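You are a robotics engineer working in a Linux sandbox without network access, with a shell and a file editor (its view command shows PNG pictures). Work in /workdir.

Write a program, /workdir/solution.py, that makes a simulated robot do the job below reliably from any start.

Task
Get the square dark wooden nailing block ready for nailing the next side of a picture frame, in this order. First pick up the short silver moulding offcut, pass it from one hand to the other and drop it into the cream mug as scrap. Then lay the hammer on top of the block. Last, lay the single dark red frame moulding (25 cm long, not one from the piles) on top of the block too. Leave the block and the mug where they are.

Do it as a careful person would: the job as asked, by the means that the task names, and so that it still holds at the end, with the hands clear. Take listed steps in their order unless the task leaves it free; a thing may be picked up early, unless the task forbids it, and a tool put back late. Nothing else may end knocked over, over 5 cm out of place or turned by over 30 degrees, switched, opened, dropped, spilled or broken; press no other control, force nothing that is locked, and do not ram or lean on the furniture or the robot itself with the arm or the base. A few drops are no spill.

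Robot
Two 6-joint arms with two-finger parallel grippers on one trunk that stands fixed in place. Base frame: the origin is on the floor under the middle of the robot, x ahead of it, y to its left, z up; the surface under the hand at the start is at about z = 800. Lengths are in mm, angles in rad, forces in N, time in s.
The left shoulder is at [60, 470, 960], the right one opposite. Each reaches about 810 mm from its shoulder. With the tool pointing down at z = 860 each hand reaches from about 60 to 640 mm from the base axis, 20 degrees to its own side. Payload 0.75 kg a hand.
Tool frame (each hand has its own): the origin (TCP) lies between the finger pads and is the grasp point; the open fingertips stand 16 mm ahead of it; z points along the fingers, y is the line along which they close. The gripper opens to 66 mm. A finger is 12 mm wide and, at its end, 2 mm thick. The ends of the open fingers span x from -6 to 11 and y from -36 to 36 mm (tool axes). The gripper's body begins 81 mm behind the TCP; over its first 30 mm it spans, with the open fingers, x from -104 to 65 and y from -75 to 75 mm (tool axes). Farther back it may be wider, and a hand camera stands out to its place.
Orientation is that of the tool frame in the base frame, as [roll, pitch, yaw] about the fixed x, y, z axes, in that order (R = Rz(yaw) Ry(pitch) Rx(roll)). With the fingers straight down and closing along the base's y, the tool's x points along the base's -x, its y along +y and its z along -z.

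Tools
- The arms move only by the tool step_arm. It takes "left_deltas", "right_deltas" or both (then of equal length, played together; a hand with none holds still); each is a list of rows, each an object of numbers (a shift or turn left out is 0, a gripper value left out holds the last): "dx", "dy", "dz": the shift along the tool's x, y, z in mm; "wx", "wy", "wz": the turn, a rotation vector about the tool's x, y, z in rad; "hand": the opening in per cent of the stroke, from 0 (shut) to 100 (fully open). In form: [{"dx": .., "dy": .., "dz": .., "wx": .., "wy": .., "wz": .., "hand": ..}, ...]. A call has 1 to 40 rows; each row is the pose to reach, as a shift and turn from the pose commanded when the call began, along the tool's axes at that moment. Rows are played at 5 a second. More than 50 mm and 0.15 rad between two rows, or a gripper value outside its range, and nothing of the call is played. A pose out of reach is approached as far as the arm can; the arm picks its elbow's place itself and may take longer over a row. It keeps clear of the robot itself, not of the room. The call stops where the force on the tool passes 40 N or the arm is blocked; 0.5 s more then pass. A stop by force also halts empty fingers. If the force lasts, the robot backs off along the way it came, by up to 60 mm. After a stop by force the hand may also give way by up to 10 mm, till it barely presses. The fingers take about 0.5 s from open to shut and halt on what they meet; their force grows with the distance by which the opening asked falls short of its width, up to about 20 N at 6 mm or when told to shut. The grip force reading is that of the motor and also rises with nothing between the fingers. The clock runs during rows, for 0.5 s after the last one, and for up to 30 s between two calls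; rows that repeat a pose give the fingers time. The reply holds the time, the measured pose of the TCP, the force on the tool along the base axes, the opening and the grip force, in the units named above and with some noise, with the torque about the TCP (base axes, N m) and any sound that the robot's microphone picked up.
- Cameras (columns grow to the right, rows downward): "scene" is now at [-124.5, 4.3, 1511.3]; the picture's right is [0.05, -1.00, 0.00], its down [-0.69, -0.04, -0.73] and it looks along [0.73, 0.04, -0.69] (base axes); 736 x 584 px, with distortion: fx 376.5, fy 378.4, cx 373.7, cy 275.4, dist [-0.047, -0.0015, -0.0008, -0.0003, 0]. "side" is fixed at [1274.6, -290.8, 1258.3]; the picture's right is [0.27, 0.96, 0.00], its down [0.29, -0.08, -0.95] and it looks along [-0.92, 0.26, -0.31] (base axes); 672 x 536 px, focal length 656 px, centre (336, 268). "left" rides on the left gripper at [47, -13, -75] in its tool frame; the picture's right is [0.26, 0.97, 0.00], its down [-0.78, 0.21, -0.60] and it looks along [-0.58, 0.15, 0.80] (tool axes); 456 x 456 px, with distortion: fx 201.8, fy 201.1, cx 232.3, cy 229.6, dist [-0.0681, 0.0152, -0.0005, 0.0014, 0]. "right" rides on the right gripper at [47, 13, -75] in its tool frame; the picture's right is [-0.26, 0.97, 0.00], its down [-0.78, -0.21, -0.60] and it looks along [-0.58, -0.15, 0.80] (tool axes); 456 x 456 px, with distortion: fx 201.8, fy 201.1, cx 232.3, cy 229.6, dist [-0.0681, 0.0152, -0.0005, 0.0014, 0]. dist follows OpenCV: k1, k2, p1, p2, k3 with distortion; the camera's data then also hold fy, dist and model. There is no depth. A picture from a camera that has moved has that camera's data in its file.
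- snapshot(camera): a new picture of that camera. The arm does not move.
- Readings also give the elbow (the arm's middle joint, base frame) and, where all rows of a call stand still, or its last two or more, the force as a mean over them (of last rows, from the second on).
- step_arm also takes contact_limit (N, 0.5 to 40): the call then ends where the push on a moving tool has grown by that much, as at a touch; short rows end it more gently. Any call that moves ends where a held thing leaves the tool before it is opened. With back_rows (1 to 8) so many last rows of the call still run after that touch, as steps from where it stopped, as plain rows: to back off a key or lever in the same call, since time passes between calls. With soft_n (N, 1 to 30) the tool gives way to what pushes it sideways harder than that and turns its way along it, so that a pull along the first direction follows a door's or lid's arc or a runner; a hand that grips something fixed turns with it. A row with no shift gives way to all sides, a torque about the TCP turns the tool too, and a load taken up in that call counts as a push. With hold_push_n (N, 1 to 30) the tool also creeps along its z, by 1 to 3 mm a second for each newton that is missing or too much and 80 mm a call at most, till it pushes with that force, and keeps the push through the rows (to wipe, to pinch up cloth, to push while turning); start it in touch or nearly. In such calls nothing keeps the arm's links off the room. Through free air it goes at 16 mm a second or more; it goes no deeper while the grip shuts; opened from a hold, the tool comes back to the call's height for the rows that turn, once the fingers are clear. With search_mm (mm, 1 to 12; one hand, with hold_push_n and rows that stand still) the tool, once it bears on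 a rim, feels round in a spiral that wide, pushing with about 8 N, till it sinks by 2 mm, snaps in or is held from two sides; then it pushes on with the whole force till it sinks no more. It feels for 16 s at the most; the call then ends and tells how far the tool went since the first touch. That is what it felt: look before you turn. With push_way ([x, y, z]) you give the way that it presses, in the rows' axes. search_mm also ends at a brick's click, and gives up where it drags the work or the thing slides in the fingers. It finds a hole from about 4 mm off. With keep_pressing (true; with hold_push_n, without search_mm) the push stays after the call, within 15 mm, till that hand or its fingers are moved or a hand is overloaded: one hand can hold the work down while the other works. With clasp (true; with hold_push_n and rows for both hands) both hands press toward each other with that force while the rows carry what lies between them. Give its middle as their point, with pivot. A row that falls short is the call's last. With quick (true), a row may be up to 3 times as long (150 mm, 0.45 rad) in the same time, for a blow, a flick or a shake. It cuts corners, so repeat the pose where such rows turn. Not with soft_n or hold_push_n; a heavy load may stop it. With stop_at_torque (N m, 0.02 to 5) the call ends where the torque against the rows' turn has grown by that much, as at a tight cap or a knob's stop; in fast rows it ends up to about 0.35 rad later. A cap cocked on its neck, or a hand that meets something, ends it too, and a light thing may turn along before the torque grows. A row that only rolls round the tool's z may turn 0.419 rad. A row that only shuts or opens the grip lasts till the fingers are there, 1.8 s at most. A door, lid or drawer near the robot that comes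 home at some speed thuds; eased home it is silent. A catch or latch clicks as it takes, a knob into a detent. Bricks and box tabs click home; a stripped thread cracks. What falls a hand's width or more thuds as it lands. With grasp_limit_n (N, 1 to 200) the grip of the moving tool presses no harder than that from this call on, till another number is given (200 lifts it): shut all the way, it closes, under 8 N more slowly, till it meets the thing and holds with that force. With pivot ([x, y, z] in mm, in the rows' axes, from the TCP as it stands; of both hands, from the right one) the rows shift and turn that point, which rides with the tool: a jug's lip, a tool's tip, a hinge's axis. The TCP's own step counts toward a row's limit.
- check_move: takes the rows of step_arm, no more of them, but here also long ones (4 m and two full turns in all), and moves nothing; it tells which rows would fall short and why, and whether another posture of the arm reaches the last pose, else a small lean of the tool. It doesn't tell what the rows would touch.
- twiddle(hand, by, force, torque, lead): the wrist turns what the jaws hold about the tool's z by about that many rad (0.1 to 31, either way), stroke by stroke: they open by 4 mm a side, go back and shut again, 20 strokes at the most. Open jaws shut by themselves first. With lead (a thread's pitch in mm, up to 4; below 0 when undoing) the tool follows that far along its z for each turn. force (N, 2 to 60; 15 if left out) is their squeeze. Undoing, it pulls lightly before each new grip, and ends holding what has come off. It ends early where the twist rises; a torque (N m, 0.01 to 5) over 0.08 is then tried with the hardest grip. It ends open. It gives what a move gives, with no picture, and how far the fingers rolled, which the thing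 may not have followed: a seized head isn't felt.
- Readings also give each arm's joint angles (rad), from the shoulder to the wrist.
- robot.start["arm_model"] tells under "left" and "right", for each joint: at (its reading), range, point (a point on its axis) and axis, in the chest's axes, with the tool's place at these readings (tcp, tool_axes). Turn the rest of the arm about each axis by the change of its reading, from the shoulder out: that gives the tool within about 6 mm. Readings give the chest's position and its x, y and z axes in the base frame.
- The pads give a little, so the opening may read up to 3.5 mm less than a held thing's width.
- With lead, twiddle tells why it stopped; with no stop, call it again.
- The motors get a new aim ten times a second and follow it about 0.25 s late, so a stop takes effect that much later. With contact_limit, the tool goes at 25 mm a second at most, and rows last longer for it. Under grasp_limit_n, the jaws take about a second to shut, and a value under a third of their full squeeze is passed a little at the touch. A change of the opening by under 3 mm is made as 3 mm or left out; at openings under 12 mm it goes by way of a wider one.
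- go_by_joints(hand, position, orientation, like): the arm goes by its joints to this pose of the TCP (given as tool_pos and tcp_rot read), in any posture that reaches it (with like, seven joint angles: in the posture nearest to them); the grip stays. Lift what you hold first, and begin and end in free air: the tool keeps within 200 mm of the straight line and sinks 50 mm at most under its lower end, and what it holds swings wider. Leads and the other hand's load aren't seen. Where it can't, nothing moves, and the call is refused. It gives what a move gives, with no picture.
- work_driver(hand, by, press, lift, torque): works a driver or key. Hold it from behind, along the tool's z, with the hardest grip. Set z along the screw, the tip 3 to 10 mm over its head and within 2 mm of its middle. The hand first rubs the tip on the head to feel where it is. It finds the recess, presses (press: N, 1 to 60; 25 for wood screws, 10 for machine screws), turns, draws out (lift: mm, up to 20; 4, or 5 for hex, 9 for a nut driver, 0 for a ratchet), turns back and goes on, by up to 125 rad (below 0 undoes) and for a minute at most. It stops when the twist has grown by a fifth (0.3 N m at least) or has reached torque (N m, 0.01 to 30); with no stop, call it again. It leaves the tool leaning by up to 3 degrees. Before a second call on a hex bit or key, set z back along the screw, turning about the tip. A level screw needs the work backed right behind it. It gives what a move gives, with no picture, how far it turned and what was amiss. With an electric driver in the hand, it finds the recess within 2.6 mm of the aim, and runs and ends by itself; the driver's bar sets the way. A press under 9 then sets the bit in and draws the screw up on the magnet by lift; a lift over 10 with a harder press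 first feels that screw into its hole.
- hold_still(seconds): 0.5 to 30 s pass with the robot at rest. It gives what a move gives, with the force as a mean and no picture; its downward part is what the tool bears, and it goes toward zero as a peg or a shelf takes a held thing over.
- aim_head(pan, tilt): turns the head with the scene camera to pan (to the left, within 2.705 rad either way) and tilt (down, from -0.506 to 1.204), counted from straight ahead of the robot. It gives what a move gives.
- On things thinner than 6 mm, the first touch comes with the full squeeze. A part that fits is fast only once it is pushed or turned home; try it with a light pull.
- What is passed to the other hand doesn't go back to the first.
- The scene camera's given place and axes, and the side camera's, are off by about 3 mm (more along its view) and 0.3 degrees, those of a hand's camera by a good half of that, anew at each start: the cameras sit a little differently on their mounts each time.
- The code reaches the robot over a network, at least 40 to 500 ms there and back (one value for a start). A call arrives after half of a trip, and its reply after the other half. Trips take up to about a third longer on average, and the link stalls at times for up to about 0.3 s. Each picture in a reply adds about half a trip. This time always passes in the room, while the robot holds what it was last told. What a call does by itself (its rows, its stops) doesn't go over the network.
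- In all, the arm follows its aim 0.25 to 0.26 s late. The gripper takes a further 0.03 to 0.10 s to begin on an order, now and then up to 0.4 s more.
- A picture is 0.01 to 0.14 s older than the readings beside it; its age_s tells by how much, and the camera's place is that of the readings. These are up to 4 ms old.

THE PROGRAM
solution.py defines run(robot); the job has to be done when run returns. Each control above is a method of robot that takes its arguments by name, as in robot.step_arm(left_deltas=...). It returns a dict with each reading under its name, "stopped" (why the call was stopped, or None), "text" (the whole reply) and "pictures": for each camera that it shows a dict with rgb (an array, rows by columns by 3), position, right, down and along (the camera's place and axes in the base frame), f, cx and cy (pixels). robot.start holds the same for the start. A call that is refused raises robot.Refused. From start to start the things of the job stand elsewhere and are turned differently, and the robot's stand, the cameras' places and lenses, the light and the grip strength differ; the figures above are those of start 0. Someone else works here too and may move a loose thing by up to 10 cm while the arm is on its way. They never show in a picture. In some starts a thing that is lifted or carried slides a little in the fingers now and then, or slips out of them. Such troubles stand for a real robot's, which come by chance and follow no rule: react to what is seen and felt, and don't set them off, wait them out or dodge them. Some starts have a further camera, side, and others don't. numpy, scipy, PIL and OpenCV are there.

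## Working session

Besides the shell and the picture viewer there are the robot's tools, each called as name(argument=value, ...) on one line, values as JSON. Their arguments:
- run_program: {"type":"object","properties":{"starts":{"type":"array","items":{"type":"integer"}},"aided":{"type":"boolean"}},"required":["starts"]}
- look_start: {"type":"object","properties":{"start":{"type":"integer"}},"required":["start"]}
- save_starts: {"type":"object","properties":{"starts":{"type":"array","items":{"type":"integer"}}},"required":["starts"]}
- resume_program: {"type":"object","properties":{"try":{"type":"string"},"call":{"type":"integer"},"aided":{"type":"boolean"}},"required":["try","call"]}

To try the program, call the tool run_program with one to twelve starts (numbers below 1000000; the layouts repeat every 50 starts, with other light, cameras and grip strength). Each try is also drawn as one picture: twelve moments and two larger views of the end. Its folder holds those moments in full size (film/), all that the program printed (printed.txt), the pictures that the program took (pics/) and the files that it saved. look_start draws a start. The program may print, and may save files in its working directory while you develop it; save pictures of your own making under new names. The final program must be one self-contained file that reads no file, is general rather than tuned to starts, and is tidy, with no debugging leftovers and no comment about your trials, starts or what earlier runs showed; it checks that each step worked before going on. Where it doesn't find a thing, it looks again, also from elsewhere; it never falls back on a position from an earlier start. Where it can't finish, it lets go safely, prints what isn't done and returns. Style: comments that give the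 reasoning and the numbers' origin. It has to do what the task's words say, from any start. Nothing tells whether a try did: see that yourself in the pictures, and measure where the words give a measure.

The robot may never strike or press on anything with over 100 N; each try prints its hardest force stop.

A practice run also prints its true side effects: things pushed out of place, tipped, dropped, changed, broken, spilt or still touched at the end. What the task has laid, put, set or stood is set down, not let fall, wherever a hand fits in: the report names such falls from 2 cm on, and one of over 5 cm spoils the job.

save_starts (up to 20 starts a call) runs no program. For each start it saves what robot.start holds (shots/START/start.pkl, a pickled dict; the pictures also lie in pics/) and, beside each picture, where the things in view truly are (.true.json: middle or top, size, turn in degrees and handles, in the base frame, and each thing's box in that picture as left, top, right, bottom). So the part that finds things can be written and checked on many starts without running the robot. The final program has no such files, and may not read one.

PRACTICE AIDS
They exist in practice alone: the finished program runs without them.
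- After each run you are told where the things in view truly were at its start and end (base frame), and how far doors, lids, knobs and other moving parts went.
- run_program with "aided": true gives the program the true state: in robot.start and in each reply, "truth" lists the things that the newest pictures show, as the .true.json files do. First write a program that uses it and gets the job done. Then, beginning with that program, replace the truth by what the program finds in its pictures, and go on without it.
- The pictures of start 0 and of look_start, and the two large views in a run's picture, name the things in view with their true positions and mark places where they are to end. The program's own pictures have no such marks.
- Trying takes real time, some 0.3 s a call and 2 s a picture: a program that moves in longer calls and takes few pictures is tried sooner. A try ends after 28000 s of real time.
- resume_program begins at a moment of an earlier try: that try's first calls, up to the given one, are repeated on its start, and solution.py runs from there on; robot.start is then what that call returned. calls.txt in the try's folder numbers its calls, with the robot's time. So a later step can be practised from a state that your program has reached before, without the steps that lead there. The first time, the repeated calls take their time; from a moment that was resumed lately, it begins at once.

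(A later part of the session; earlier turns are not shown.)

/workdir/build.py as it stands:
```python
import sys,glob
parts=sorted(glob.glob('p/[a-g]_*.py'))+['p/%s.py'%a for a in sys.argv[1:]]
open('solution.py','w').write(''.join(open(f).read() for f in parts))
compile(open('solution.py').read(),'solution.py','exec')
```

View /workdir/runs/024_start115/film.png

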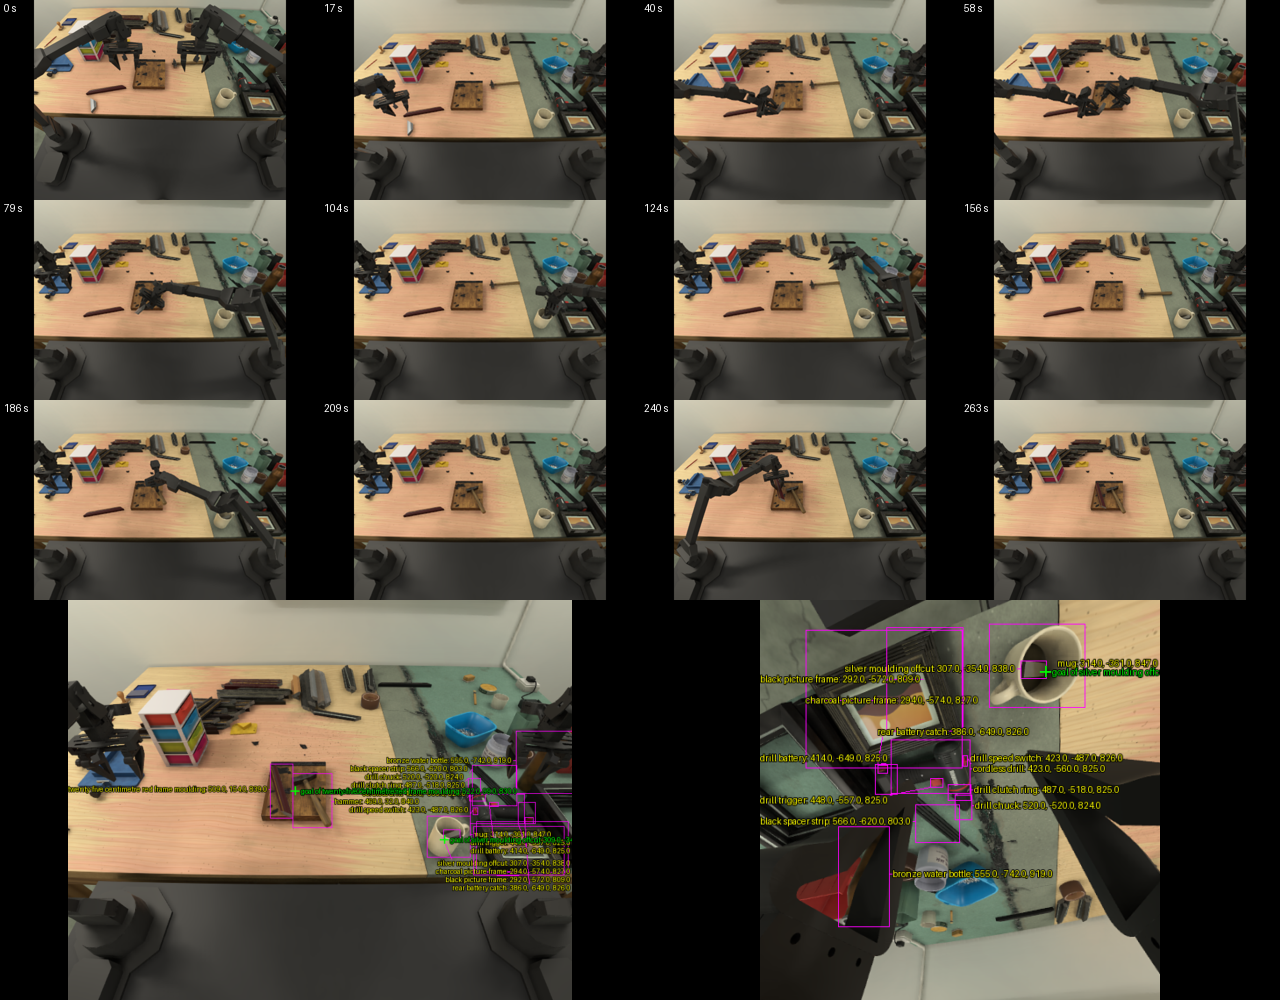

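```bash
cd /workdir && python build.py && wc -l solution.py && sed -n 1,420p solution.py
```

```text
1409 solution.py
"""Gets the nailing block ready: the offcut goes from hand to hand into the mug, then the hammer and
the red moulding are laid on the block.

Things are found by fitting their outlines to the scene picture. The hands truly lie a centimetre or two
from where they are read, so every grip, the hand-over and the drop are corrected with the camera of the hand
that does them, and heights are found by touch. Each step is checked and, if need be, done again from
wherever the thing then lies. Lengths are in mm and angles in rad, in the base frame unless said otherwise.
"""
from collections import namedtuple
from itertools import product

import cv2
import numpy as np
from scipy.optimize import linprog
from scipy.spatial import cKDTree
from scipy.spatial.transform import Rotation


class Setback(Exception):
    """A step went wrong and is worth another try."""


class Lost(Exception):
    """A thing shows in no view."""


# ---------------------------------------------------------------------------------------------- geometry

UP = np.array([0.0, 0.0, 1.0])
FINGERS_DOWN = np.diag([-1.0, 1.0, -1.0])


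class Pose:
    """A frame: its origin p and its axes, the columns of R."""

    def __init__(self, p, R):
        self.p, self.R = np.asarray(p, float), R

    def __matmul__(self, other):
        return Pose(self.p + self.R @ other.p, self.R @ other.R)

    def inv(self):
        return Pose(-self.R.T @ self.p, self.R.T)

    def apply(self, points):
        return np.asarray(points, float) @ self.R.T + self.p

    def shifted(self, by):
        return Pose(self.p + by, self.R)

    def raised(self, height):
        return self.shifted(height * UP)

    def backed(self, distance):
        return self.shifted(-distance * self.R[:, 2])

    def turned(self, R, pivot):
        return Pose(pivot + R @ (self.p - pivot), R @ self.R)

    @property
    def yaw(self):
        return np.arctan2(self.R[1, 0], self.R[0, 0])


def turn(axis, angle):
    return Rotation.from_euler(axis, angle).as_matrix()


def spin(vector):
    return Rotation.from_rotvec(vector).as_matrix()


def flat(point, yaw):
    return Pose(point, turn('z', yaw))


def tool_axes(yaw, pitch=0.0, roll=0.0):
    """Fingers down and closing across the heading yaw; pitch swings their tips toward that heading."""
    return turn('z', yaw) @ turn('x', roll) @ turn('y', -pitch) @ FINGERS_DOWN


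def is_level(pose):
    """Whether one of the frame's axes is upright, within 3 degrees."""
    return np.abs(pose.R[2]).max() > np.cos(0.05)


def heading(yaw):
    return np.array([np.cos(yaw), np.sin(yaw), 0.0])


def wrap(angle):
    return (angle + np.pi) % (2 * np.pi) - np.pi


def unit(v):
    return v / np.maximum(np.linalg.norm(v, axis=-1, keepdims=True), 1e-9)


def excess(value, limit):
    return np.maximum(value - limit, 0)


def steps(limit, step):
    """Evenly spaced values from -limit to limit."""
    return step * np.arange(-(limit // step), limit // step + 1)


def box(xs, ys, zs):
    """All combinations of the coordinates: the corners of a box, or a grid."""
    return np.stack(np.meshgrid(xs, ys, zs), -1).reshape(-1, 3).astype(float)


def ring(radius, z, count=24):
    return np.array([radius * heading(a) + z * UP for a in np.linspace(0, 2 * np.pi, count, endpoint=False)])


# ------------------------------------------------------------------------------------------------ things
# Sizes are those of the things themselves, in their own frames.

TABLE = 800.0
BLOCK_HEIGHT, BLOCK_HALF_WIDTH = 30.0, 100.0
BLOCK_NEAR, BLOCK_FENCE, BLOCK_FAR = -115.0, 118.0, 133.0    # the top's near edge and its fence, 7 mm high
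BLOCK_TOP = TABLE + BLOCK_HEIGHT
MUG_RADIUS, MUG_HEIGHT, MUG_HANDLE = 39.0, 95.0, 38.0
MUG_RIM = TABLE + MUG_HEIGHT


def is_flat_on_table(pose):
    return pose.p[2] < TABLE + 16 and is_level(pose)


# A way to lie still: the roll about the length, the height of the middle, the width that the fingers read.
Rest = namedtuple('Rest', 'roll height width')


class Shape:
    """A thing as convex parts.

    Its colours are weights for log red, green and blue under which it is darker than the table and than the
    block's top. Differences of logarithms do not depend on a camera's brightness or colour cast.
    """

    def __init__(self, name, parts, colour, colour_on_block=None):
        self.name, self.parts = name, parts
        self.colour, self.colour_on_block = np.float32(colour), np.float32(colour_on_block or colour)


class Stick(Shape):
    """A long thing along x that is gripped across, near its balance; spine points stand in for its bulk."""

    def __init__(self, name, parts, colour, colour_on_block, rests, purple=0.0, balance=0.0, bulges=()):
        super().__init__(name, parts, colour, colour_on_block)
        self.rests, self.balance = rests, np.array([balance, 0, 0])
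        self.purple = purple    # its log red and blue less twice its log green, counted from the table's
        self.opening = rests[0].width + 29    # leaves each finger more than the error after a close look
        self.half = max(part[:, 0].max() for part in parts)
        self.spine = np.vstack([box(np.linspace(-1, 1, 17) * (self.half - 5), (-6, 6), (-6, 6)), *bulges])

    def rest(self, pose):
        roll = np.arctan2(pose.R[2, 1], pose.R[2, 2])
        return min(self.rests, key=lambda rest: abs(wrap(rest.roll - roll)))

    def rolled(self, pose, rest):
        """The same place and heading, but lying another way."""
        now = self.rest(pose)
        return Pose(pose.p + (rest.height - now.height) * UP, pose.R @ turn('x', rest.roll - now.roll))


def moulding_parts(length):
    """The body and the lip of a 30 x 18 mm profile; both ends are mitred, so the outer face (-y) is longest."""
    profiles = ([(-15, -9), (-15, 7.5), (-13, 9), (-4, 8.5), (5, 6.5), (9, 5), (9, -9)],
                [(5, -1.5), (5, 6.5), (9, 5), (15, 1.5), (15, -1.5)])
    return [np.array([(end * (length / 2 - 15 - y), y, z) for y, z in profile for end in (-1, 1)])
            for profile in profiles]


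def hammer_parts():
    """The head, with the peen toward +y, and the oval handle."""
    head = np.vstack([box((-110, -89), (-40.5, 15), (-10.5, 10.5)), box((-101, -98), (46.5,), (-10.5, 10.5))])
    ovals = [np.c_[np.full(12, x), ring(1, 0, 12)[:, :2] * radii]
             for x, radii in ((-117, (8, 6.5)), (113, (12, 10)), (117, (9, 7)))]
    return [head, np.vstack(ovals)]


FACE_UP, ON_EDGE, FACE_DOWN = Rest(0.0, 9.0, 29.0), Rest(np.pi / 2, 15.0, 17.0), Rest(np.pi, 9.0, 29.0)
# Silver is less red and bluer than wood, the red moulding is dark in green, and the hammer's handle is darker
# than the table but only less red than the block. The hammer balances just behind its head.
OFFCUT = Stick('silver offcut', moulding_parts(100), (1, 0, -0.7), None, [FACE_UP, ON_EDGE, FACE_DOWN])
HELD_OFFCUT = Shape(OFFCUT.name, OFFCUT.parts, (0.8, 0, -0.2))    # held up, its sides mirror the table's hue
MOULDING = Stick('red moulding', moulding_parts(251), (-0.3, 0.8, 0), None, [FACE_UP, ON_EDGE, FACE_DOWN], 0.35)
HAMMER = Stick('hammer', hammer_parts(), (0, 0, 0.6), (3, -3, 0), [Rest(0.0, 10.5, 17.0), Rest(np.pi, 10.5, 17.0)],
               -0.1, balance=-75.0, bulges=[box((-106, -93), (-38, -20, 20, 42), (0,))])
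STICKS = MOULDING, HAMMER, OFFCUT    # the plainest first
# The mug is found by its shaded mouth within the bright rim; the block's origin is the middle of its top.
MUG = Shape('mug', [ring(35.5, 0)], (0, 0, 1))
BLOCK = Shape('block', [box((BLOCK_NEAR, BLOCK_FAR), (-BLOCK_HALF_WIDTH, BLOCK_HALF_WIDTH), (-BLOCK_HEIGHT, 0)),
                        box((BLOCK_FENCE, BLOCK_FAR), (-BLOCK_HALF_WIDTH, BLOCK_HALF_WIDTH), (0, 7))], (0, 0, 0.6))

# A finger in sections: z, least and greatest x, and y outward from its pad, in the tool's frame, as measured in the
# hands' pictures. The second outline is generous and includes the knuckle, to mask a hand's fingers in its own camera.
FINGER = [[(16, -1.5, 8, 0.5, 2.5), (-36, -15, 21, 5, 25.5)], [(-36, -15, 21, 5, 25.5), (-81, -19, 15, 5.5, 29)]]
FINGER_MASK = [[(18, -3, 10, -1, 3), (-45, -15, 19, -1, 29), (-100, -18, 21, -2, 60)],
               [(-32, -14, 19, 14, 60), (-50, -14, 27, 12, 62), (-100, -14, 30, 12, 62)]]


def finger_parts(opening, outlines):
    return [np.vstack([box((x0, x1), side * (opening / 2 + np.array([y0, y1])), (z,))
                       for z, x0, x1, y0, y1 in sections])
            for sections in outlines for side in (-1, 1)]


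def hand_shape(opening):
    """The black fingers and the rail that they run on."""
    return Shape('hand', finger_parts(opening, FINGER) + [box((-30, 30), (-80, 80), (-81, -131))], (0.3, 0.3, 0.3))


# ------------------------------------------------------------------------------------------------ seeing

def silhouette(part, eye):
    """The corners, edges and outward normals of a convex part's outline as seen from eye."""
    rays = unit(part - eye)
    widest = np.unravel_index(np.argmin(rays @ rays.T), (len(rays), len(rays)))
    ahead = unit(rays[widest[0]] + rays[widest[1]])
    across = np.linalg.svd(ahead[None])[2][1:]
    drawn = 1000 * rays @ across.T / np.maximum(rays @ ahead, 0.01)[:, None]
    corners = part[cv2.convexHull(drawn.astype(np.float32), returnPoints=False).ravel()]
    edges = np.roll(corners, -1, 0) - corners
    normals = unit(np.cross(edges, corners - eye))
    return corners, edges, normals * np.sign(np.sum(normals * (corners - part.mean(axis=0))))


def outline(parts, eye, count):
    """Points and normals on the joint outline of the parts, evenly spread as seen from eye."""
    hulls = [silhouette(part, eye) for part in parts]
    corners, edges, normals = (np.vstack(column) for column in zip(*hulls))
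    ends = np.cumsum(np.linalg.norm(unit(corners + edges - eye) - unit(corners - eye), axis=1))
    places = np.interp((np.arange(count) + 0.5) / count * ends[-1], np.r_[0, ends], np.arange(len(ends) + 1))
    index, share = places.astype(int), places % 1
    near, far = (np.linalg.norm(points - eye, axis=1)[index] for points in (corners, corners + edges))
    share = share * near / (share * near + (1 - share) * far)    # undoes the foreshortening along an edge
    points, normals = corners[index] + share[:, None] * edges[index], normals[index]
    covered = np.any([((points + normals - eye) @ hull[2].T < 0).all(axis=1) for hull in hulls], axis=0)
    return points[~covered], normals[~covered]


def sample(image, pixels):
    return cv2.remap(image, pixels.astype(np.float32), None, cv2.INTER_LINEAR, borderValue=np.nan)


def soften(contrast):
    """Levels contrasts off, so that a whole faint outline beats a few stark edges."""
    return contrast / (np.abs(contrast) + 0.1)


# quality: the share of the outline in view that shows as an edge; seen: the share in view; score ranks fits.
Fit = namedtuple('Fit', 'pose quality seen score')


class View:
    """A picture with its camera, and masks for what is hidden, what is the block's top and what may be a stick."""

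    def __init__(self, picture):
        u, _, vt = np.linalg.svd(np.array([picture['right'], picture['down'], picture['along']], float).T)
        self.pose = Pose(picture['position'], u @ vt)
        self.focal = (picture['f'], picture.get('fy', picture['f']))
        self.centre = (picture['cx'], picture['cy'])
        self.dist = [float(k) for k in picture.get('dist', np.zeros(5))]
        self.log = np.log(cv2.GaussianBlur(picture['rgb'].astype(np.float32), (0, 0), 0.7) + 10)    # +10 tames grain
        self.hidden = np.pad(np.zeros(np.subtract(self.log.shape[:2], 4), bool), 2, constant_values=True)
        self.on_block = np.zeros_like(self.hidden)
        self.likely = self.new_on_block = None

    def pixels(self, points):
        """Projects points given in the camera's frame, with OpenCV's distortion."""
        depth = np.maximum(points[..., 2], 1.0)
        x, y = points[..., 0] / depth, points[..., 1] / depth
        r2 = np.minimum(x * x + y * y, 4.0)    # the polynomial holds only within the picture
        k1, k2, p1, p2, k3 = self.dist
        radial = 1 + r2 * (k1 + r2 * (k2 + r2 * k3)) + 2 * (p1 * y + p2 * x)
        return np.stack([(x * radial + p2 * r2) * self.focal[0] + self.centre[0],
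                         (y * radial + p1 * r2) * self.focal[1] + self.centre[1]], -1)

    def project(self, points):
        return self.pixels((points - self.pose.p) @ self.pose.R)

    def colours(self, points):
        return sample(self.log, self.project(points)[None])[0]

    def colours_on_table(self, points):
        """The colours at those of the points that are neither hidden nor seen against the block."""
        x, y = np.clip(self.project(points).round().astype(int), 0, np.subtract(self.hidden.shape[::-1], 1)).T
        return self.log[y, x][~(self.hidden[y, x] | self.on_block[y, x])]

    def pixel_size(self, point):
        return np.linalg.norm(point - self.pose.p) / self.focal[0]

    def mask(self, parts, pose):
        mask = np.zeros(self.hidden.shape, np.uint8)
        for part in parts:
            corners, edges, _ = silhouette(pose.apply(part), self.pose.p)
            points = corners[:, None] + np.linspace(0, 1, 12, endpoint=False)[:, None] * edges[:, None]
            cv2.fillPoly(mask, [np.clip(self.project(points.reshape(-1, 3)), -4000, 4000).round().astype(np.int32)], 1)
        return mask > 0

    def hide(self, parts, pose):
        self.hidden |= self.mask(parts, pose)

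    def hide_balls(self, centres, radii):
        rows, columns = np.indices(self.hidden.shape)
        for centre, (x, y), radius in zip(centres, self.project(centres), radii):
            self.hidden |= np.hypot(columns - x, rows - y) < radius / self.pixel_size(centre)

    def mark_block(self, block, seam=7.0):
        """Tells the block's top from the table, and hides its sides and fence, whose edges would mislead."""
        inner, outer = BLOCK_HALF_WIDTH - seam, BLOCK_HALF_WIDTH + seam
        self.on_block = self.mask([box((BLOCK_NEAR + seam, BLOCK_FENCE - seam), (-inner, inner), (0,))], block)
        whole = box((BLOCK_NEAR - seam, BLOCK_FAR + seam), (-outer, outer), (-BLOCK_HEIGHT, 7))
        self.hidden |= self.mask([whole], block) & ~self.on_block

    def mark_block_roughly(self, block):
        """The same for a hand's camera, which is too far off its reading to hide the block's sides."""
        self.on_block = self.mask(BLOCK.parts, block)
        self.hidden |= cv2.morphologyEx(np.uint8(self.on_block), cv2.MORPH_GRADIENT, np.ones((3, 3))) > 0

    def compare(self, first, places):
        """A stick can only be where it lay in the first picture or where the picture has changed since.

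        The head comes back to its aim only within a few pixels, so the first picture is shifted into line, and a
        shade counts as new only if no neighbouring pixel had it.
        """
        size, around = self.hidden.shape[::-1], np.ones((5, 5))
        window = cv2.createHanningWindow(size, cv2.CV_32F)
        (x, y), _ = cv2.phaseCorrelate(first.log.mean(axis=2), self.log.mean(axis=2), window)
        before = cv2.warpAffine(first.log, np.float32([[1, 0, x], [0, 1, y]]), size)
        change = np.maximum(self.log - cv2.dilate(before, around), cv2.erode(before, around) - self.log)
        likely = (change.max(axis=2) > 0.08) & ~self.hidden
        for stick in STICKS:
            likely |= self.mask(stick.parts, places[stick])
        self.likely = cv2.dilate(likely.astype(np.float32), np.ones((7, 7)))

    def compare_block(self, first, was, block):
        """Notes how the block's top differs from when it was bare, which takes away its grain and chips."""
        corners = box((BLOCK_NEAR, BLOCK_FAR), (-BLOCK_HALF_WIDTH, BLOCK_HALF_WIDTH), (0,))
        warp = cv2.getPerspectiveTransform(np.float32(first.project(was.apply(corners))),
                                           np.float32(self.project(block.apply(corners))))
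        self.new_on_block = self.log - cv2.warpPerspective(first.log, warp, self.hidden.shape[::-1])

    def is_likely(self, points):
        if self.likely is None:
            return np.ones(len(points), bool)
        return sample(self.likely, self.project(points)[None])[0] > 0

    def shades(self, shape, blur=0.01):
        """The picture weighted so that the shape is dark; NaN where hidden."""
        on_table, on_block = self.log @ shape.colour, self.log @ shape.colour_on_block
        if shape is HAMMER and self.new_on_block is not None:
            # In glaring light the handle has the block's hue, so any change counts; but only a little, as its
            # shadow is a change too.
            on_block = self.new_on_block @ shape.colour_on_block - 0.35 * np.linalg.norm(self.new_on_block, axis=2)
        on_table, on_block = (cv2.GaussianBlur(shade, (0, 0), blur) for shade in (on_table, on_block))
        return np.where(self.hidden, np.nan, np.where(self.on_block, on_block, on_table)).astype(np.float32)

    def outline(self, shape, pose, count):
        return outline(shape.parts, pose.inv().apply(self.pose.p), count)

    def search(self, shape, poses, shifts, reach, keep=6):
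        """Tries each pose at each shift, comparing the shades at reach inside and outside the outline.

        Returns the best few that differ from each other.
        """
        image = self.shades(shape, 0.4 * reach / self.pixel_size(poses[0].p))
        moves = (shifts @ self.pose.R).astype(np.float32)[:, None]
        found = []
        for pose in poses:
            points, normals = self.outline(shape, pose, 56)
            pairs = (self.pose.inv() @ pose).apply(np.vstack([points - reach * normals, points + reach * normals]))
            inside, outside = np.hsplit(sample(image, self.pixels(moves + pairs.astype(np.float32))), 2)
            scores = np.nan_to_num(soften(outside - inside), nan=0.25).mean(axis=1)    # hidden: neither for nor against
            for _ in range(3):
                best = np.argmax(scores)
                found.append((scores[best], pose.shifted(shifts[best])))
                scores[np.linalg.norm(shifts - shifts[best], axis=1) < 25] = -1
        kept = []
        for _, pose in sorted(found, key=lambda item: -item[0]):
            if all(np.linalg.norm(pose.p - other.p) > 15 or np.trace(pose.R.T @ other.R) < 2.9 for other in kept):
                kept.append(pose)
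                if len(kept) == keep:
                    break
        return kept

    def refine(self, shape, start, spread, reach, anchor=(0, 0, 0)):
        """Draws the outline to the nearest edges within reach, by robust least squares.

        spread is how far the pose may plausibly be off: three shifts, and three turns about the anchor.
        """
        image, pivot, spread = self.shades(shape), start.apply(anchor), np.array(spread, float)
        pixel = self.pixel_size(pivot)

        def posed(change):
            return start.turned(spin(change[3:] * spread[3:]), pivot).shifted(change[:3] * spread[:3])

        def edges(pose, offsets):
            points, normals = self.outline(shape, pose, 200)
            at = self.project(pose.apply(points))
            tangents = np.cross(normals, unit(points - pose.inv().apply(self.pose.p)))
            outward = unit((self.project(pose.apply(points + 0.5 * tangents)) - at)[:, ::-1] * (1, -1))
            outward *= np.sign(np.sum(outward * (self.project(pose.apply(points + 0.5 * normals)) - at), 1))[:, None]
            lines, step = at[:, None] + offsets[:, None] * outward[:, None], 1.3 * outward[:, None]
            return points, at, outward, sample(image, lines + step) - sample(image, lines - step)

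        change = np.zeros(6)
        for span in np.maximum(reach / pixel * np.array([1, 1, 0.7, 0.5, 0.3, 0.2]), 2.0):
            offsets = steps(span, 0.33)
            points, at, outward, contrast = edges(posed(change), offsets)
            strength = soften(np.nan_to_num(contrast) / 2) * (1 - 0.3 * (offsets / span) ** 2)
            gaps = offsets[strength.argmax(axis=1)]
            trust = np.maximum(strength.max(axis=1), 0) * ~np.isnan(contrast[:, len(offsets) // 2])
            slopes = np.array([np.sum((self.project(posed(change + nudge).apply(points)) - at) * outward, 1) / 0.02
                               for nudge in 0.02 * np.eye(6)]).T
            step = np.zeros(6)
```

```bash
cd /workdir && sed -n 420,780p solution.py
```

```text
            step = np.zeros(6)
            for _ in range(6):
                weights = 0.3 * trust / (1 + ((gaps - slopes @ step) / (0.3 * span)) ** 2)
                step = np.linalg.solve(slopes.T * weights @ slopes + np.eye(6), slopes.T @ (weights * gaps) - change)
            change += step
        contrast = edges(posed(change), np.array([-1, 0, 1]) * max(0.7, 0.6 / pixel))[3].max(axis=1)
        seen, contrast = np.mean(~np.isnan(contrast)), contrast[~np.isnan(contrast)]
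        if len(contrast) < 12:
            return Fit(start, 0.0, 0.0, 0.0)
        quality = np.clip(contrast / 0.12, -1, 1).mean()    # a step of 12 % is well above grain and wood figure
        score = seen * (quality + 0.3 * soften(contrast).mean()) + 0.6 * (1 - seen) - 0.002 * change @ change
        return Fit(posed(change), quality, seen, score)


def best_of(fits):
    return max(fits, key=lambda fit: fit.score)


# ------------------------------------------------------------------------------------------------- bench

WORK_AREA = ((480, 0), (310, 580))    # the middle and half size of what the hands reach of the table
ON_A_SURFACE = (6, 6, 1, 0.01, 0.01, 0.1)    # a lying thing can only be off in x, y and yaw


def is_cream(view, mug):
    """Any dark spot fits the mouth's outline, but the mug's rim is as bright as the table and its mouth of one hue."""
    rim, mouth = (np.median(view.colours(mug.apply(ring(radius, 0))), axis=0) for radius in (MUG_RADIUS - 1.5, 25))
    bright = rim[2] > np.percentile(view.log[..., 2], 70) - 0.2
    return bright and (mouth - rim).min() > -1.1 and np.ptp(mouth - rim) < 0.4


def strangeness(view, stick, pose):
    """How far the hues inside and around an outline are from the stick's and the bare table's.

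    Light and shadow make up to 0.45 of it; drawer fronts, piles and the table's edge make more.
    """
    points, normals = view.outline(stick, pose, 100)
    inside, around = (view.colours_on_table(pose.apply(points + step * normals)) for step in (-5, 12))
    table = view.colours_on_table(box(WORK_AREA[0][0] + steps(250, 25), steps(400, 25), (TABLE,)))
    if min(len(inside), len(around), len(table)) < 10:
        return 0.0
    inside, around = inside - np.median(table, axis=0), around - np.median(table, axis=0)
    return (np.abs(inside @ (1, -2, 1) - stick.purple).mean() + np.ptp(around, axis=1).mean()
            + 0.4 * np.mean(around.mean(axis=1) < -0.6))


class Bench:
    """Where the things were last known to be."""

    def __init__(self):
        self.where = {}
        self.carried = set()
        self.tried = []    # each grip tried so far, with the stick and the place where it lay

    def depth_on_block(self, points):
        """How far inside the edges of the block's top each point is; negative outside."""
        x, y, _ = np.moveaxis(self.where[BLOCK].inv().apply(points), -1, 0)
        return np.minimum(np.minimum(x - BLOCK_NEAR, BLOCK_FAR - x), BLOCK_HALF_WIDTH - np.abs(y))

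    def come_to_rest(self, stick, point, yaw, rest):
        """The stick's pose with its weight as low as table and block allow; it may lean on the block's edge."""
        level = Pose([*point[:2], TABLE + rest.height], turn('z', yaw) @ turn('x', rest.roll))
        spine, balance = level.apply(stick.spine), level.apply(stick.balance)
        lifted = self.depth_on_block(spine) > 4
        if not lifted.any():
            return level
        levers = np.c_[np.ones(len(spine)), spine[:, :2] - balance[:2]]
        bounds = [(0, None), (-0.6, 0.6), (-0.6, 0.6)]    # steeper than that, it would slide off
        rise, *slopes = linprog([1, 0, 0], -levers, -BLOCK_HEIGHT * lifted, bounds=bounds).x
        return level.turned(spin(np.arctan([slopes[1], -slopes[0], 0])), balance).raised(rise)

    def lies_on_block(self, stick):
        """Whether it lies level on the top itself, its middle and its weight a finger's width inside the edges."""
        pose = self.where[stick]
        depth = self.depth_on_block(pose.apply([np.zeros(3), stick.balance])).min()
        return is_level(pose) and depth > 15 and self.overlap(stick, pose) < 0.3

    def gap_to_block(self, points):
        local = self.where[BLOCK].inv().apply(points)
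        return np.min([np.linalg.norm(local - np.clip(local, part.min(axis=0), part.max(axis=0)), axis=1)
                       for part in BLOCK.parts], axis=0)

    def gap_to_mug(self, points):
        """The offcut may stand above the rim, and the handle is allowed for on all sides."""
        across = np.linalg.norm(points[:, :2] - self.where[MUG].p[:2], axis=1)
        return np.min([np.hypot(excess(across, radius), excess(points[:, 2], top)) for radius, top in
                       ((MUG_RADIUS + 4, MUG_RIM + 15), (MUG_RADIUS + MUG_HANDLE, MUG_RIM - 12))], axis=0)

    def gap_to_others(self, points, stick):
        spines = [self.where[other].apply(other.spine) for other in STICKS
                  if other in self.where and other is not stick]
        return cKDTree(np.vstack(spines)).query(points)[0] - 9 if spines else np.full(points.shape[:-1], np.inf)

    def locate(self, view, shape, region=WORK_AREA):
        """Notes where the shape is found in the region; returns whether it is."""
        fits = (self.fit_stick if isinstance(shape, Stick) else self.fit_upright)(view, shape, *region)
        fits = [fit for fit in fits if fit.seen > 0.4 and fit.quality > self.least_quality(view, shape, fit.pose)]
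        if fits:
            self.where[shape] = best_of(fits).pose
        return bool(fits)

    def least_quality(self, view, shape, pose):
        """On the table a whole outline shows. Against the block's grain and chips part of it is lost, so less is
        asked there, and less again if a change in the picture backs the fit.
        """
        if not isinstance(shape, Stick):
            return 0.75
        if self.depth_on_block(pose.apply(shape.spine)).max() < 0:
            return 0.82
        return 0.7 if view.likely is None else 0.5

    def mask(self, view, shape):
        if shape is BLOCK:
            view.mark_block(self.where[BLOCK])
        elif shape is MUG:
            view.hide([np.vstack([ring(MUG_RADIUS + 3, 0), ring(MUG_RADIUS + 3, -MUG_HEIGHT)])], self.where[MUG])
        else:
            view.hide(shape.parts, self.where[shape])

    def fit_upright(self, view, shape, middle, span):
        if shape in self.where:    # others move a thing by 10 cm at most
            middle, span = self.where[shape].p, (130, 130)
        if shape is BLOCK:    # it stands with its fence toward the back
            poses, cell = [flat([*middle[:2], BLOCK_TOP], yaw) for yaw in steps(0.5, 0.1)], 8
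        else:
            poses, cell = [flat([*middle[:2], MUG_RIM], 0)], 3
        shifts = box(steps(span[0], cell), steps(span[1], cell), (0,))
        fits = [view.refine(shape, pose, ON_A_SURFACE, 8)
                for part in np.array_split(shifts, 6) for pose in view.search(shape, poses, part, cell, keep=3)]
        return [fit for fit in fits if shape is BLOCK or is_cream(view, fit.pose)]

    def locate_across_mug(self, view):
        """Notes the offcut's place if it has come to lie across the mug's rim; returns whether it has."""
        shifts, mug = box(steps(24, 3), steps(24, 3), (0,)), self.where[MUG].p
        poses = [Pose(mug + rest.height * UP, turn('z', yaw) @ turn('x', rest.roll))
                 for rest in OFFCUT.rests for yaw in steps(np.pi, 0.15)]
        fit = best_of(view.refine(OFFCUT, pose, ON_A_SURFACE, 5) for pose in view.search(OFFCUT, poses, shifts, 3))
        across = fit.seen > 0.6 and fit.quality > 0.78    # the mug's own edges make up to 0.6
        if across:
            self.where[OFFCUT] = fit.pose
        return across

    def fit_stick(self, view, stick, middle, span):
        # The steps in yaw and place keep the stick's ends within the search's reach.
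        yaws = np.linspace(0, 2 * np.pi, int(stick.half / 2), endpoint=False)
        middle, shifts = np.r_[middle[:2], TABLE + 10], box(steps(span[0], 6), steps(span[1], 6), (0,))
        shifts = shifts[view.is_likely(middle + shifts)]
        if not len(shifts):
            return []
        fits = []
        poses = [flat(middle, yaw) for yaw in yaws]
        starts = view.search(stick, poses, shifts, 5.5, keep=8)
        if stick in self.where:    # a faint outline near its last place must not be crowded out by stark ones
            near = shifts[np.linalg.norm((middle + shifts - self.where[stick].p)[:, :2], axis=1) < 110]
            starts += view.search(stick, poses, near, 5.5, keep=4) if len(near) else []
        for found in starts:
            ends = found.apply([(-stick.half, 0, 0), (stick.half, 0, 0)])
            for rest in stick.rests:
                fit = view.refine(stick, self.rest_in_line(view.pose.p, stick, ends, rest), ON_A_SURFACE, 8)
                pose = self.come_to_rest(stick, fit.pose.p, fit.pose.yaw, rest)
                strange = strangeness(view, stick, pose)
                if strange < 0.6 if view.likely is None else view.is_likely(pose.apply(stick.spine)).mean() > 0.75:
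                    doubt = self.doubt(stick, pose) + 1.5 * excess(strange, 0.3)
                    fits.append(fit._replace(pose=pose, score=fit.score - doubt))
        return fits

    def doubt(self, stick, pose):
        """Unless a picture clearly says so, a stick has not rolled over, swung round, gone far or climbed the block,
        and it does not lie where another one does.
        """
        last = self.where.get(stick, flat(pose.p, pose.yaw))
        rolled, swung = stick.rest(pose) is not stick.rest(last), np.cos(pose.yaw - last.yaw) < 0
        far, climbed = np.linalg.norm(pose.p - last.p) > 200, pose.p[2] > TABLE + 20 and stick not in self.carried
        return 0.04 * rolled + 0.06 * swung + 0.1 * far + 0.3 * climbed + 0.4 * self.overlap(stick, pose)

    def overlap(self, stick, pose):
        """The share of the stick that is within a shadow's width of another one."""
        return np.mean(self.gap_to_others(pose.apply(stick.spine), stick) < 12)

    def rest_in_line(self, eye, stick, ends, rest):
        """A picture gives only the rays to a stick's ends; the heights come from what it would rest on there."""
        for _ in range(3):
            along = ends[1] - ends[0]
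            pose = self.come_to_rest(stick, ends.mean(axis=0), np.arctan2(along[1], along[0]), rest)
            heights = pose.apply([(-stick.half, 0, 0), (stick.half, 0, 0)])[:, 2]
            ends = eye + (ends - eye) * ((heights - eye[2]) / (ends[:, 2] - eye[2]))[:, None]
        return pose


# -------------------------------------------------------------------------------------------------- arms

UPPER_ARM, FOREARM, WRIST_TO_TCP = 305.8, 300.0, 200.0    # between the joints of the arm model
MAX_STRETCH = 590.0    # shoulder to wrist, a little short of a straight elbow
STROKE, FINGERTIP, PAD_X = 66.0, 16.0, 3.0    # the pads' middle lies 3 mm along the tool's x


class Arm:
    def __init__(self, rig, side):
        self.rig, self.side = rig, side
        start = rig.robot.start
        self.shoulder = np.add(start['chest position'], start['arm_model'][side]['point'][1])
        self.outward = np.sign(self.shoulder[1])
        self.park = Pose([330, 470 * self.outward, 1080], tool_axes(0))    # clear of the scene camera's view
        self.load, self.held, self.load_width = None, None, None    # the thing, its pose in the tool, its width
        self.origin = None    # the tool's pose over the free table that the load came from

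    @property
    def pose(self):
        reading = self.rig.reading
        return Pose(reading[self.side + '_tool_pos'], turn('xyz', reading[self.side + '_tcp_rot']))

    @property
    def width(self):
        return self.rig.reading[self.side + '_gripper_width']

    @property
    def push(self):
        """The upward force on the tool, friction included."""
        return self.rig.reading[self.side + '_wrist_force'][2]

    def wrist(self, pose):
        return pose.backed(WRIST_TO_TCP).p

    def stretch(self, pose):
        return np.linalg.norm(self.wrist(pose) - self.shoulder)

    def bearing(self, point):
        x, y, _ = point - self.shoulder
        return np.arctan2(y, x)

    def azimuth(self, pose):
        return self.bearing(self.wrist(pose))

    def elbow(self, pose):
        stretch = self.stretch(pose)
        cosine = (UPPER_ARM ** 2 + stretch ** 2 - FOREARM ** 2) / (2 * UPPER_ARM * stretch)
        rise = np.arcsin((self.wrist(pose) - self.shoulder)[2] / stretch) + np.arccos(np.clip(cosine, -1, 1))
        return self.shoulder + UPPER_ARM * (np.cos(rise) * heading(self.azimuth(pose)) + np.sin(rise) * UP)

    def wrist_bend(self, pose):
        return np.arccos(np.clip(unit(self.wrist(pose) - self.elbow(pose)) @ pose.R[:, 2], -1, 1))

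    def balls(self, pose, opening):
        """Centres and radii of balls that fill the camera, the gripper's body, the fingers and the forearm."""
        balls = [(47, 0, -75, 24), (-80, 0, -103, 28), (0, 0, -165, 35)] + [(0, y, -118, 30) for y in steps(78, 39)]
        for z, beyond_pad, radius in ((11, 1, 5), (-4, 4, 7), (-22, 8, 11), (-45, 14, 17), (-72, 20, 22)):
            balls += [(PAD_X, side * (opening / 2 + beyond_pad), z, radius) for side in (-1, 1)]
        balls = np.array(balls)
        forearm = np.linspace(self.wrist(pose), self.elbow(pose), 7)
        return np.vstack([pose.apply(balls[:, :3]), forearm]), np.r_[balls[:, 3], np.full(7, 36)]

    def check_reach(self, pose):
        if self.stretch(pose) > UPPER_ARM + FOREARM:
            raise Setback(f'the {self.side} hand does not reach that far')

    def within_reach(self, pose):
        x, y, z = self.wrist(pose) - self.shoulder
        return pose.shifted(-excess(np.hypot(x, y), np.sqrt(MAX_STRETCH ** 2 - z ** 2)) * heading(self.azimuth(pose)))

    def lean_and_yaw(self, pose):
        """The tool's lean from straight down and its yaw, counted so that no path crosses the last joint's stop."""
        lean = unit(np.cross(-UP, pose.R[:, 2])) * np.arccos(np.clip(-pose.R[2, 2], -1, 1))
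        yaw, azimuth = Pose(pose.p, spin(-lean) @ pose.R @ FINGERS_DOWN).yaw, self.azimuth(pose)
        return np.r_[lean, azimuth + wrap(yaw - azimuth)]

    def path(self, start, goal, count):
        """Poses on the straight way, eased in and out."""
        first, last = self.lean_and_yaw(start), self.lean_and_yaw(goal)
        poses = []
        for share in (1 - np.cos(np.pi * np.arange(1, count + 1) / count)) / 2:
            angles = first + share * (last - first)
            poses.append(Pose(start.p + share * (goal.p - start.p), spin(angles[:3]) @ tool_axes(angles[3])))
        return [self.within_reach(pose) for pose in poses]

    def rows_needed(self, goal, step):
        """Easing makes the fastest row 1.6 times the mean, which keeps it under 50 mm and 0.15 rad."""
        swing = np.linalg.norm(self.lean_and_yaw(goal) - self.lean_and_yaw(self.pose))
        return int(np.ceil(max(np.linalg.norm(goal.p - self.pose.p) / step, swing / 0.075, 1)))

    def move(self, goal, step=25.0, opening=None):
        self.rig.move({self: goal}, step, opening)

    def settle(self, goal):
        """Friction leaves the tool short of its aim; asking for what is still missing takes that up."""
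        for _ in range(3):
            off = self.within_reach(goal).inv() @ self.pose
            if np.linalg.norm(off.p) < 2.5 and Rotation.from_matrix(off.R).magnitude() < 0.02:
                return
            self.move(goal)

    def sink(self, goal, step=12.0):
        """Lowers the tool in steps until it bears on something or reaches goal; returns whether it bears.

        At long reach friction reads as up to 40 N along the arm, which would trip a contact limit, and the tool
        may stick for 30 mm of command. Upward, friction reads under 9 N, so a touch is told by that push alone.
        """
        for _ in range(30):
            left = self.pose.p[2] - goal.p[2]
            if self.push > 11:
                # Fingertips that press on wood jam as they open or shut. The arm gives way at 2 N a mm or less,
                # so this takes the push off without lifting them.
                self.move(self.pose.raised(self.push / 2))
                return True
            if left < 3:
                break
            give = min(self.stretch(self.pose) / 500, 1)    # a folded arm is stiffer
            self.move(goal.raised(left - min(give * step, give * (17 - self.push), left + 4)), 12)
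        return False

    def fingers(self, opening):
        """A stop by force halts the fingers on their way; the order is then given again."""
        for _ in range(3):
            self.rig.call('step_arm', **{self.side + '_deltas': [{'hand': per_cent(opening)}] * 2})
            if not self.rig.reading['stopped']:
                return
        raise Setback(self.rig.reading['stopped'])

    def grips(self, width):
        """Whether the fingers squeeze something that wide; the pads give by up to 3.5 mm."""
        return abs(self.width - width) < 5 and self.rig.reading[self.side + '_gripper_force'] > 8

    def take_load(self, stick, held):
        self.load, self.held, self.load_width, self.origin = stick, held, self.width, self.pose

    def release(self, gap=18.0):
        self.load = None
        self.fingers(self.width + gap)


def per_cent(opening):
    return float(np.clip(100 * opening / STROKE, 0, 100))


def row(shift, opening):
    values = np.r_[shift.p, Rotation.from_matrix(shift.R).as_rotvec()]
    numbers = dict(zip(('dx', 'dy', 'dz', 'wx', 'wy', 'wz'), map(float, values)))
    return numbers if opening is None else {**numbers, 'hand': per_cent(opening)}


class Rig:
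    """The robot with its latest readings."""

    def __init__(self, robot, bench):
        self.robot, self.bench, self.reading = robot, bench, robot.start
        self.arms = Arm(self, 'left'), Arm(self, 'right')

    def call(self, name, **arguments):
        """Makes a call, then checks that the hands still hold what they held."""
        try:
            self.reading = getattr(self.robot, name)(**arguments)
        except self.robot.Refused as refusal:
            raise Setback(f'refused: {refusal}')
        for arm in self.arms:
            stick = arm.load
            if stick and abs(arm.width - arm.load_width) > 7:
                self.bench.where[stick] = arm.pose @ arm.held
                arm.load_width = arm.width
                if arm.width < 8:
                    arm.load = None
                raise Setback(f'the {stick.name} slipped in the {arm.side} hand')
```

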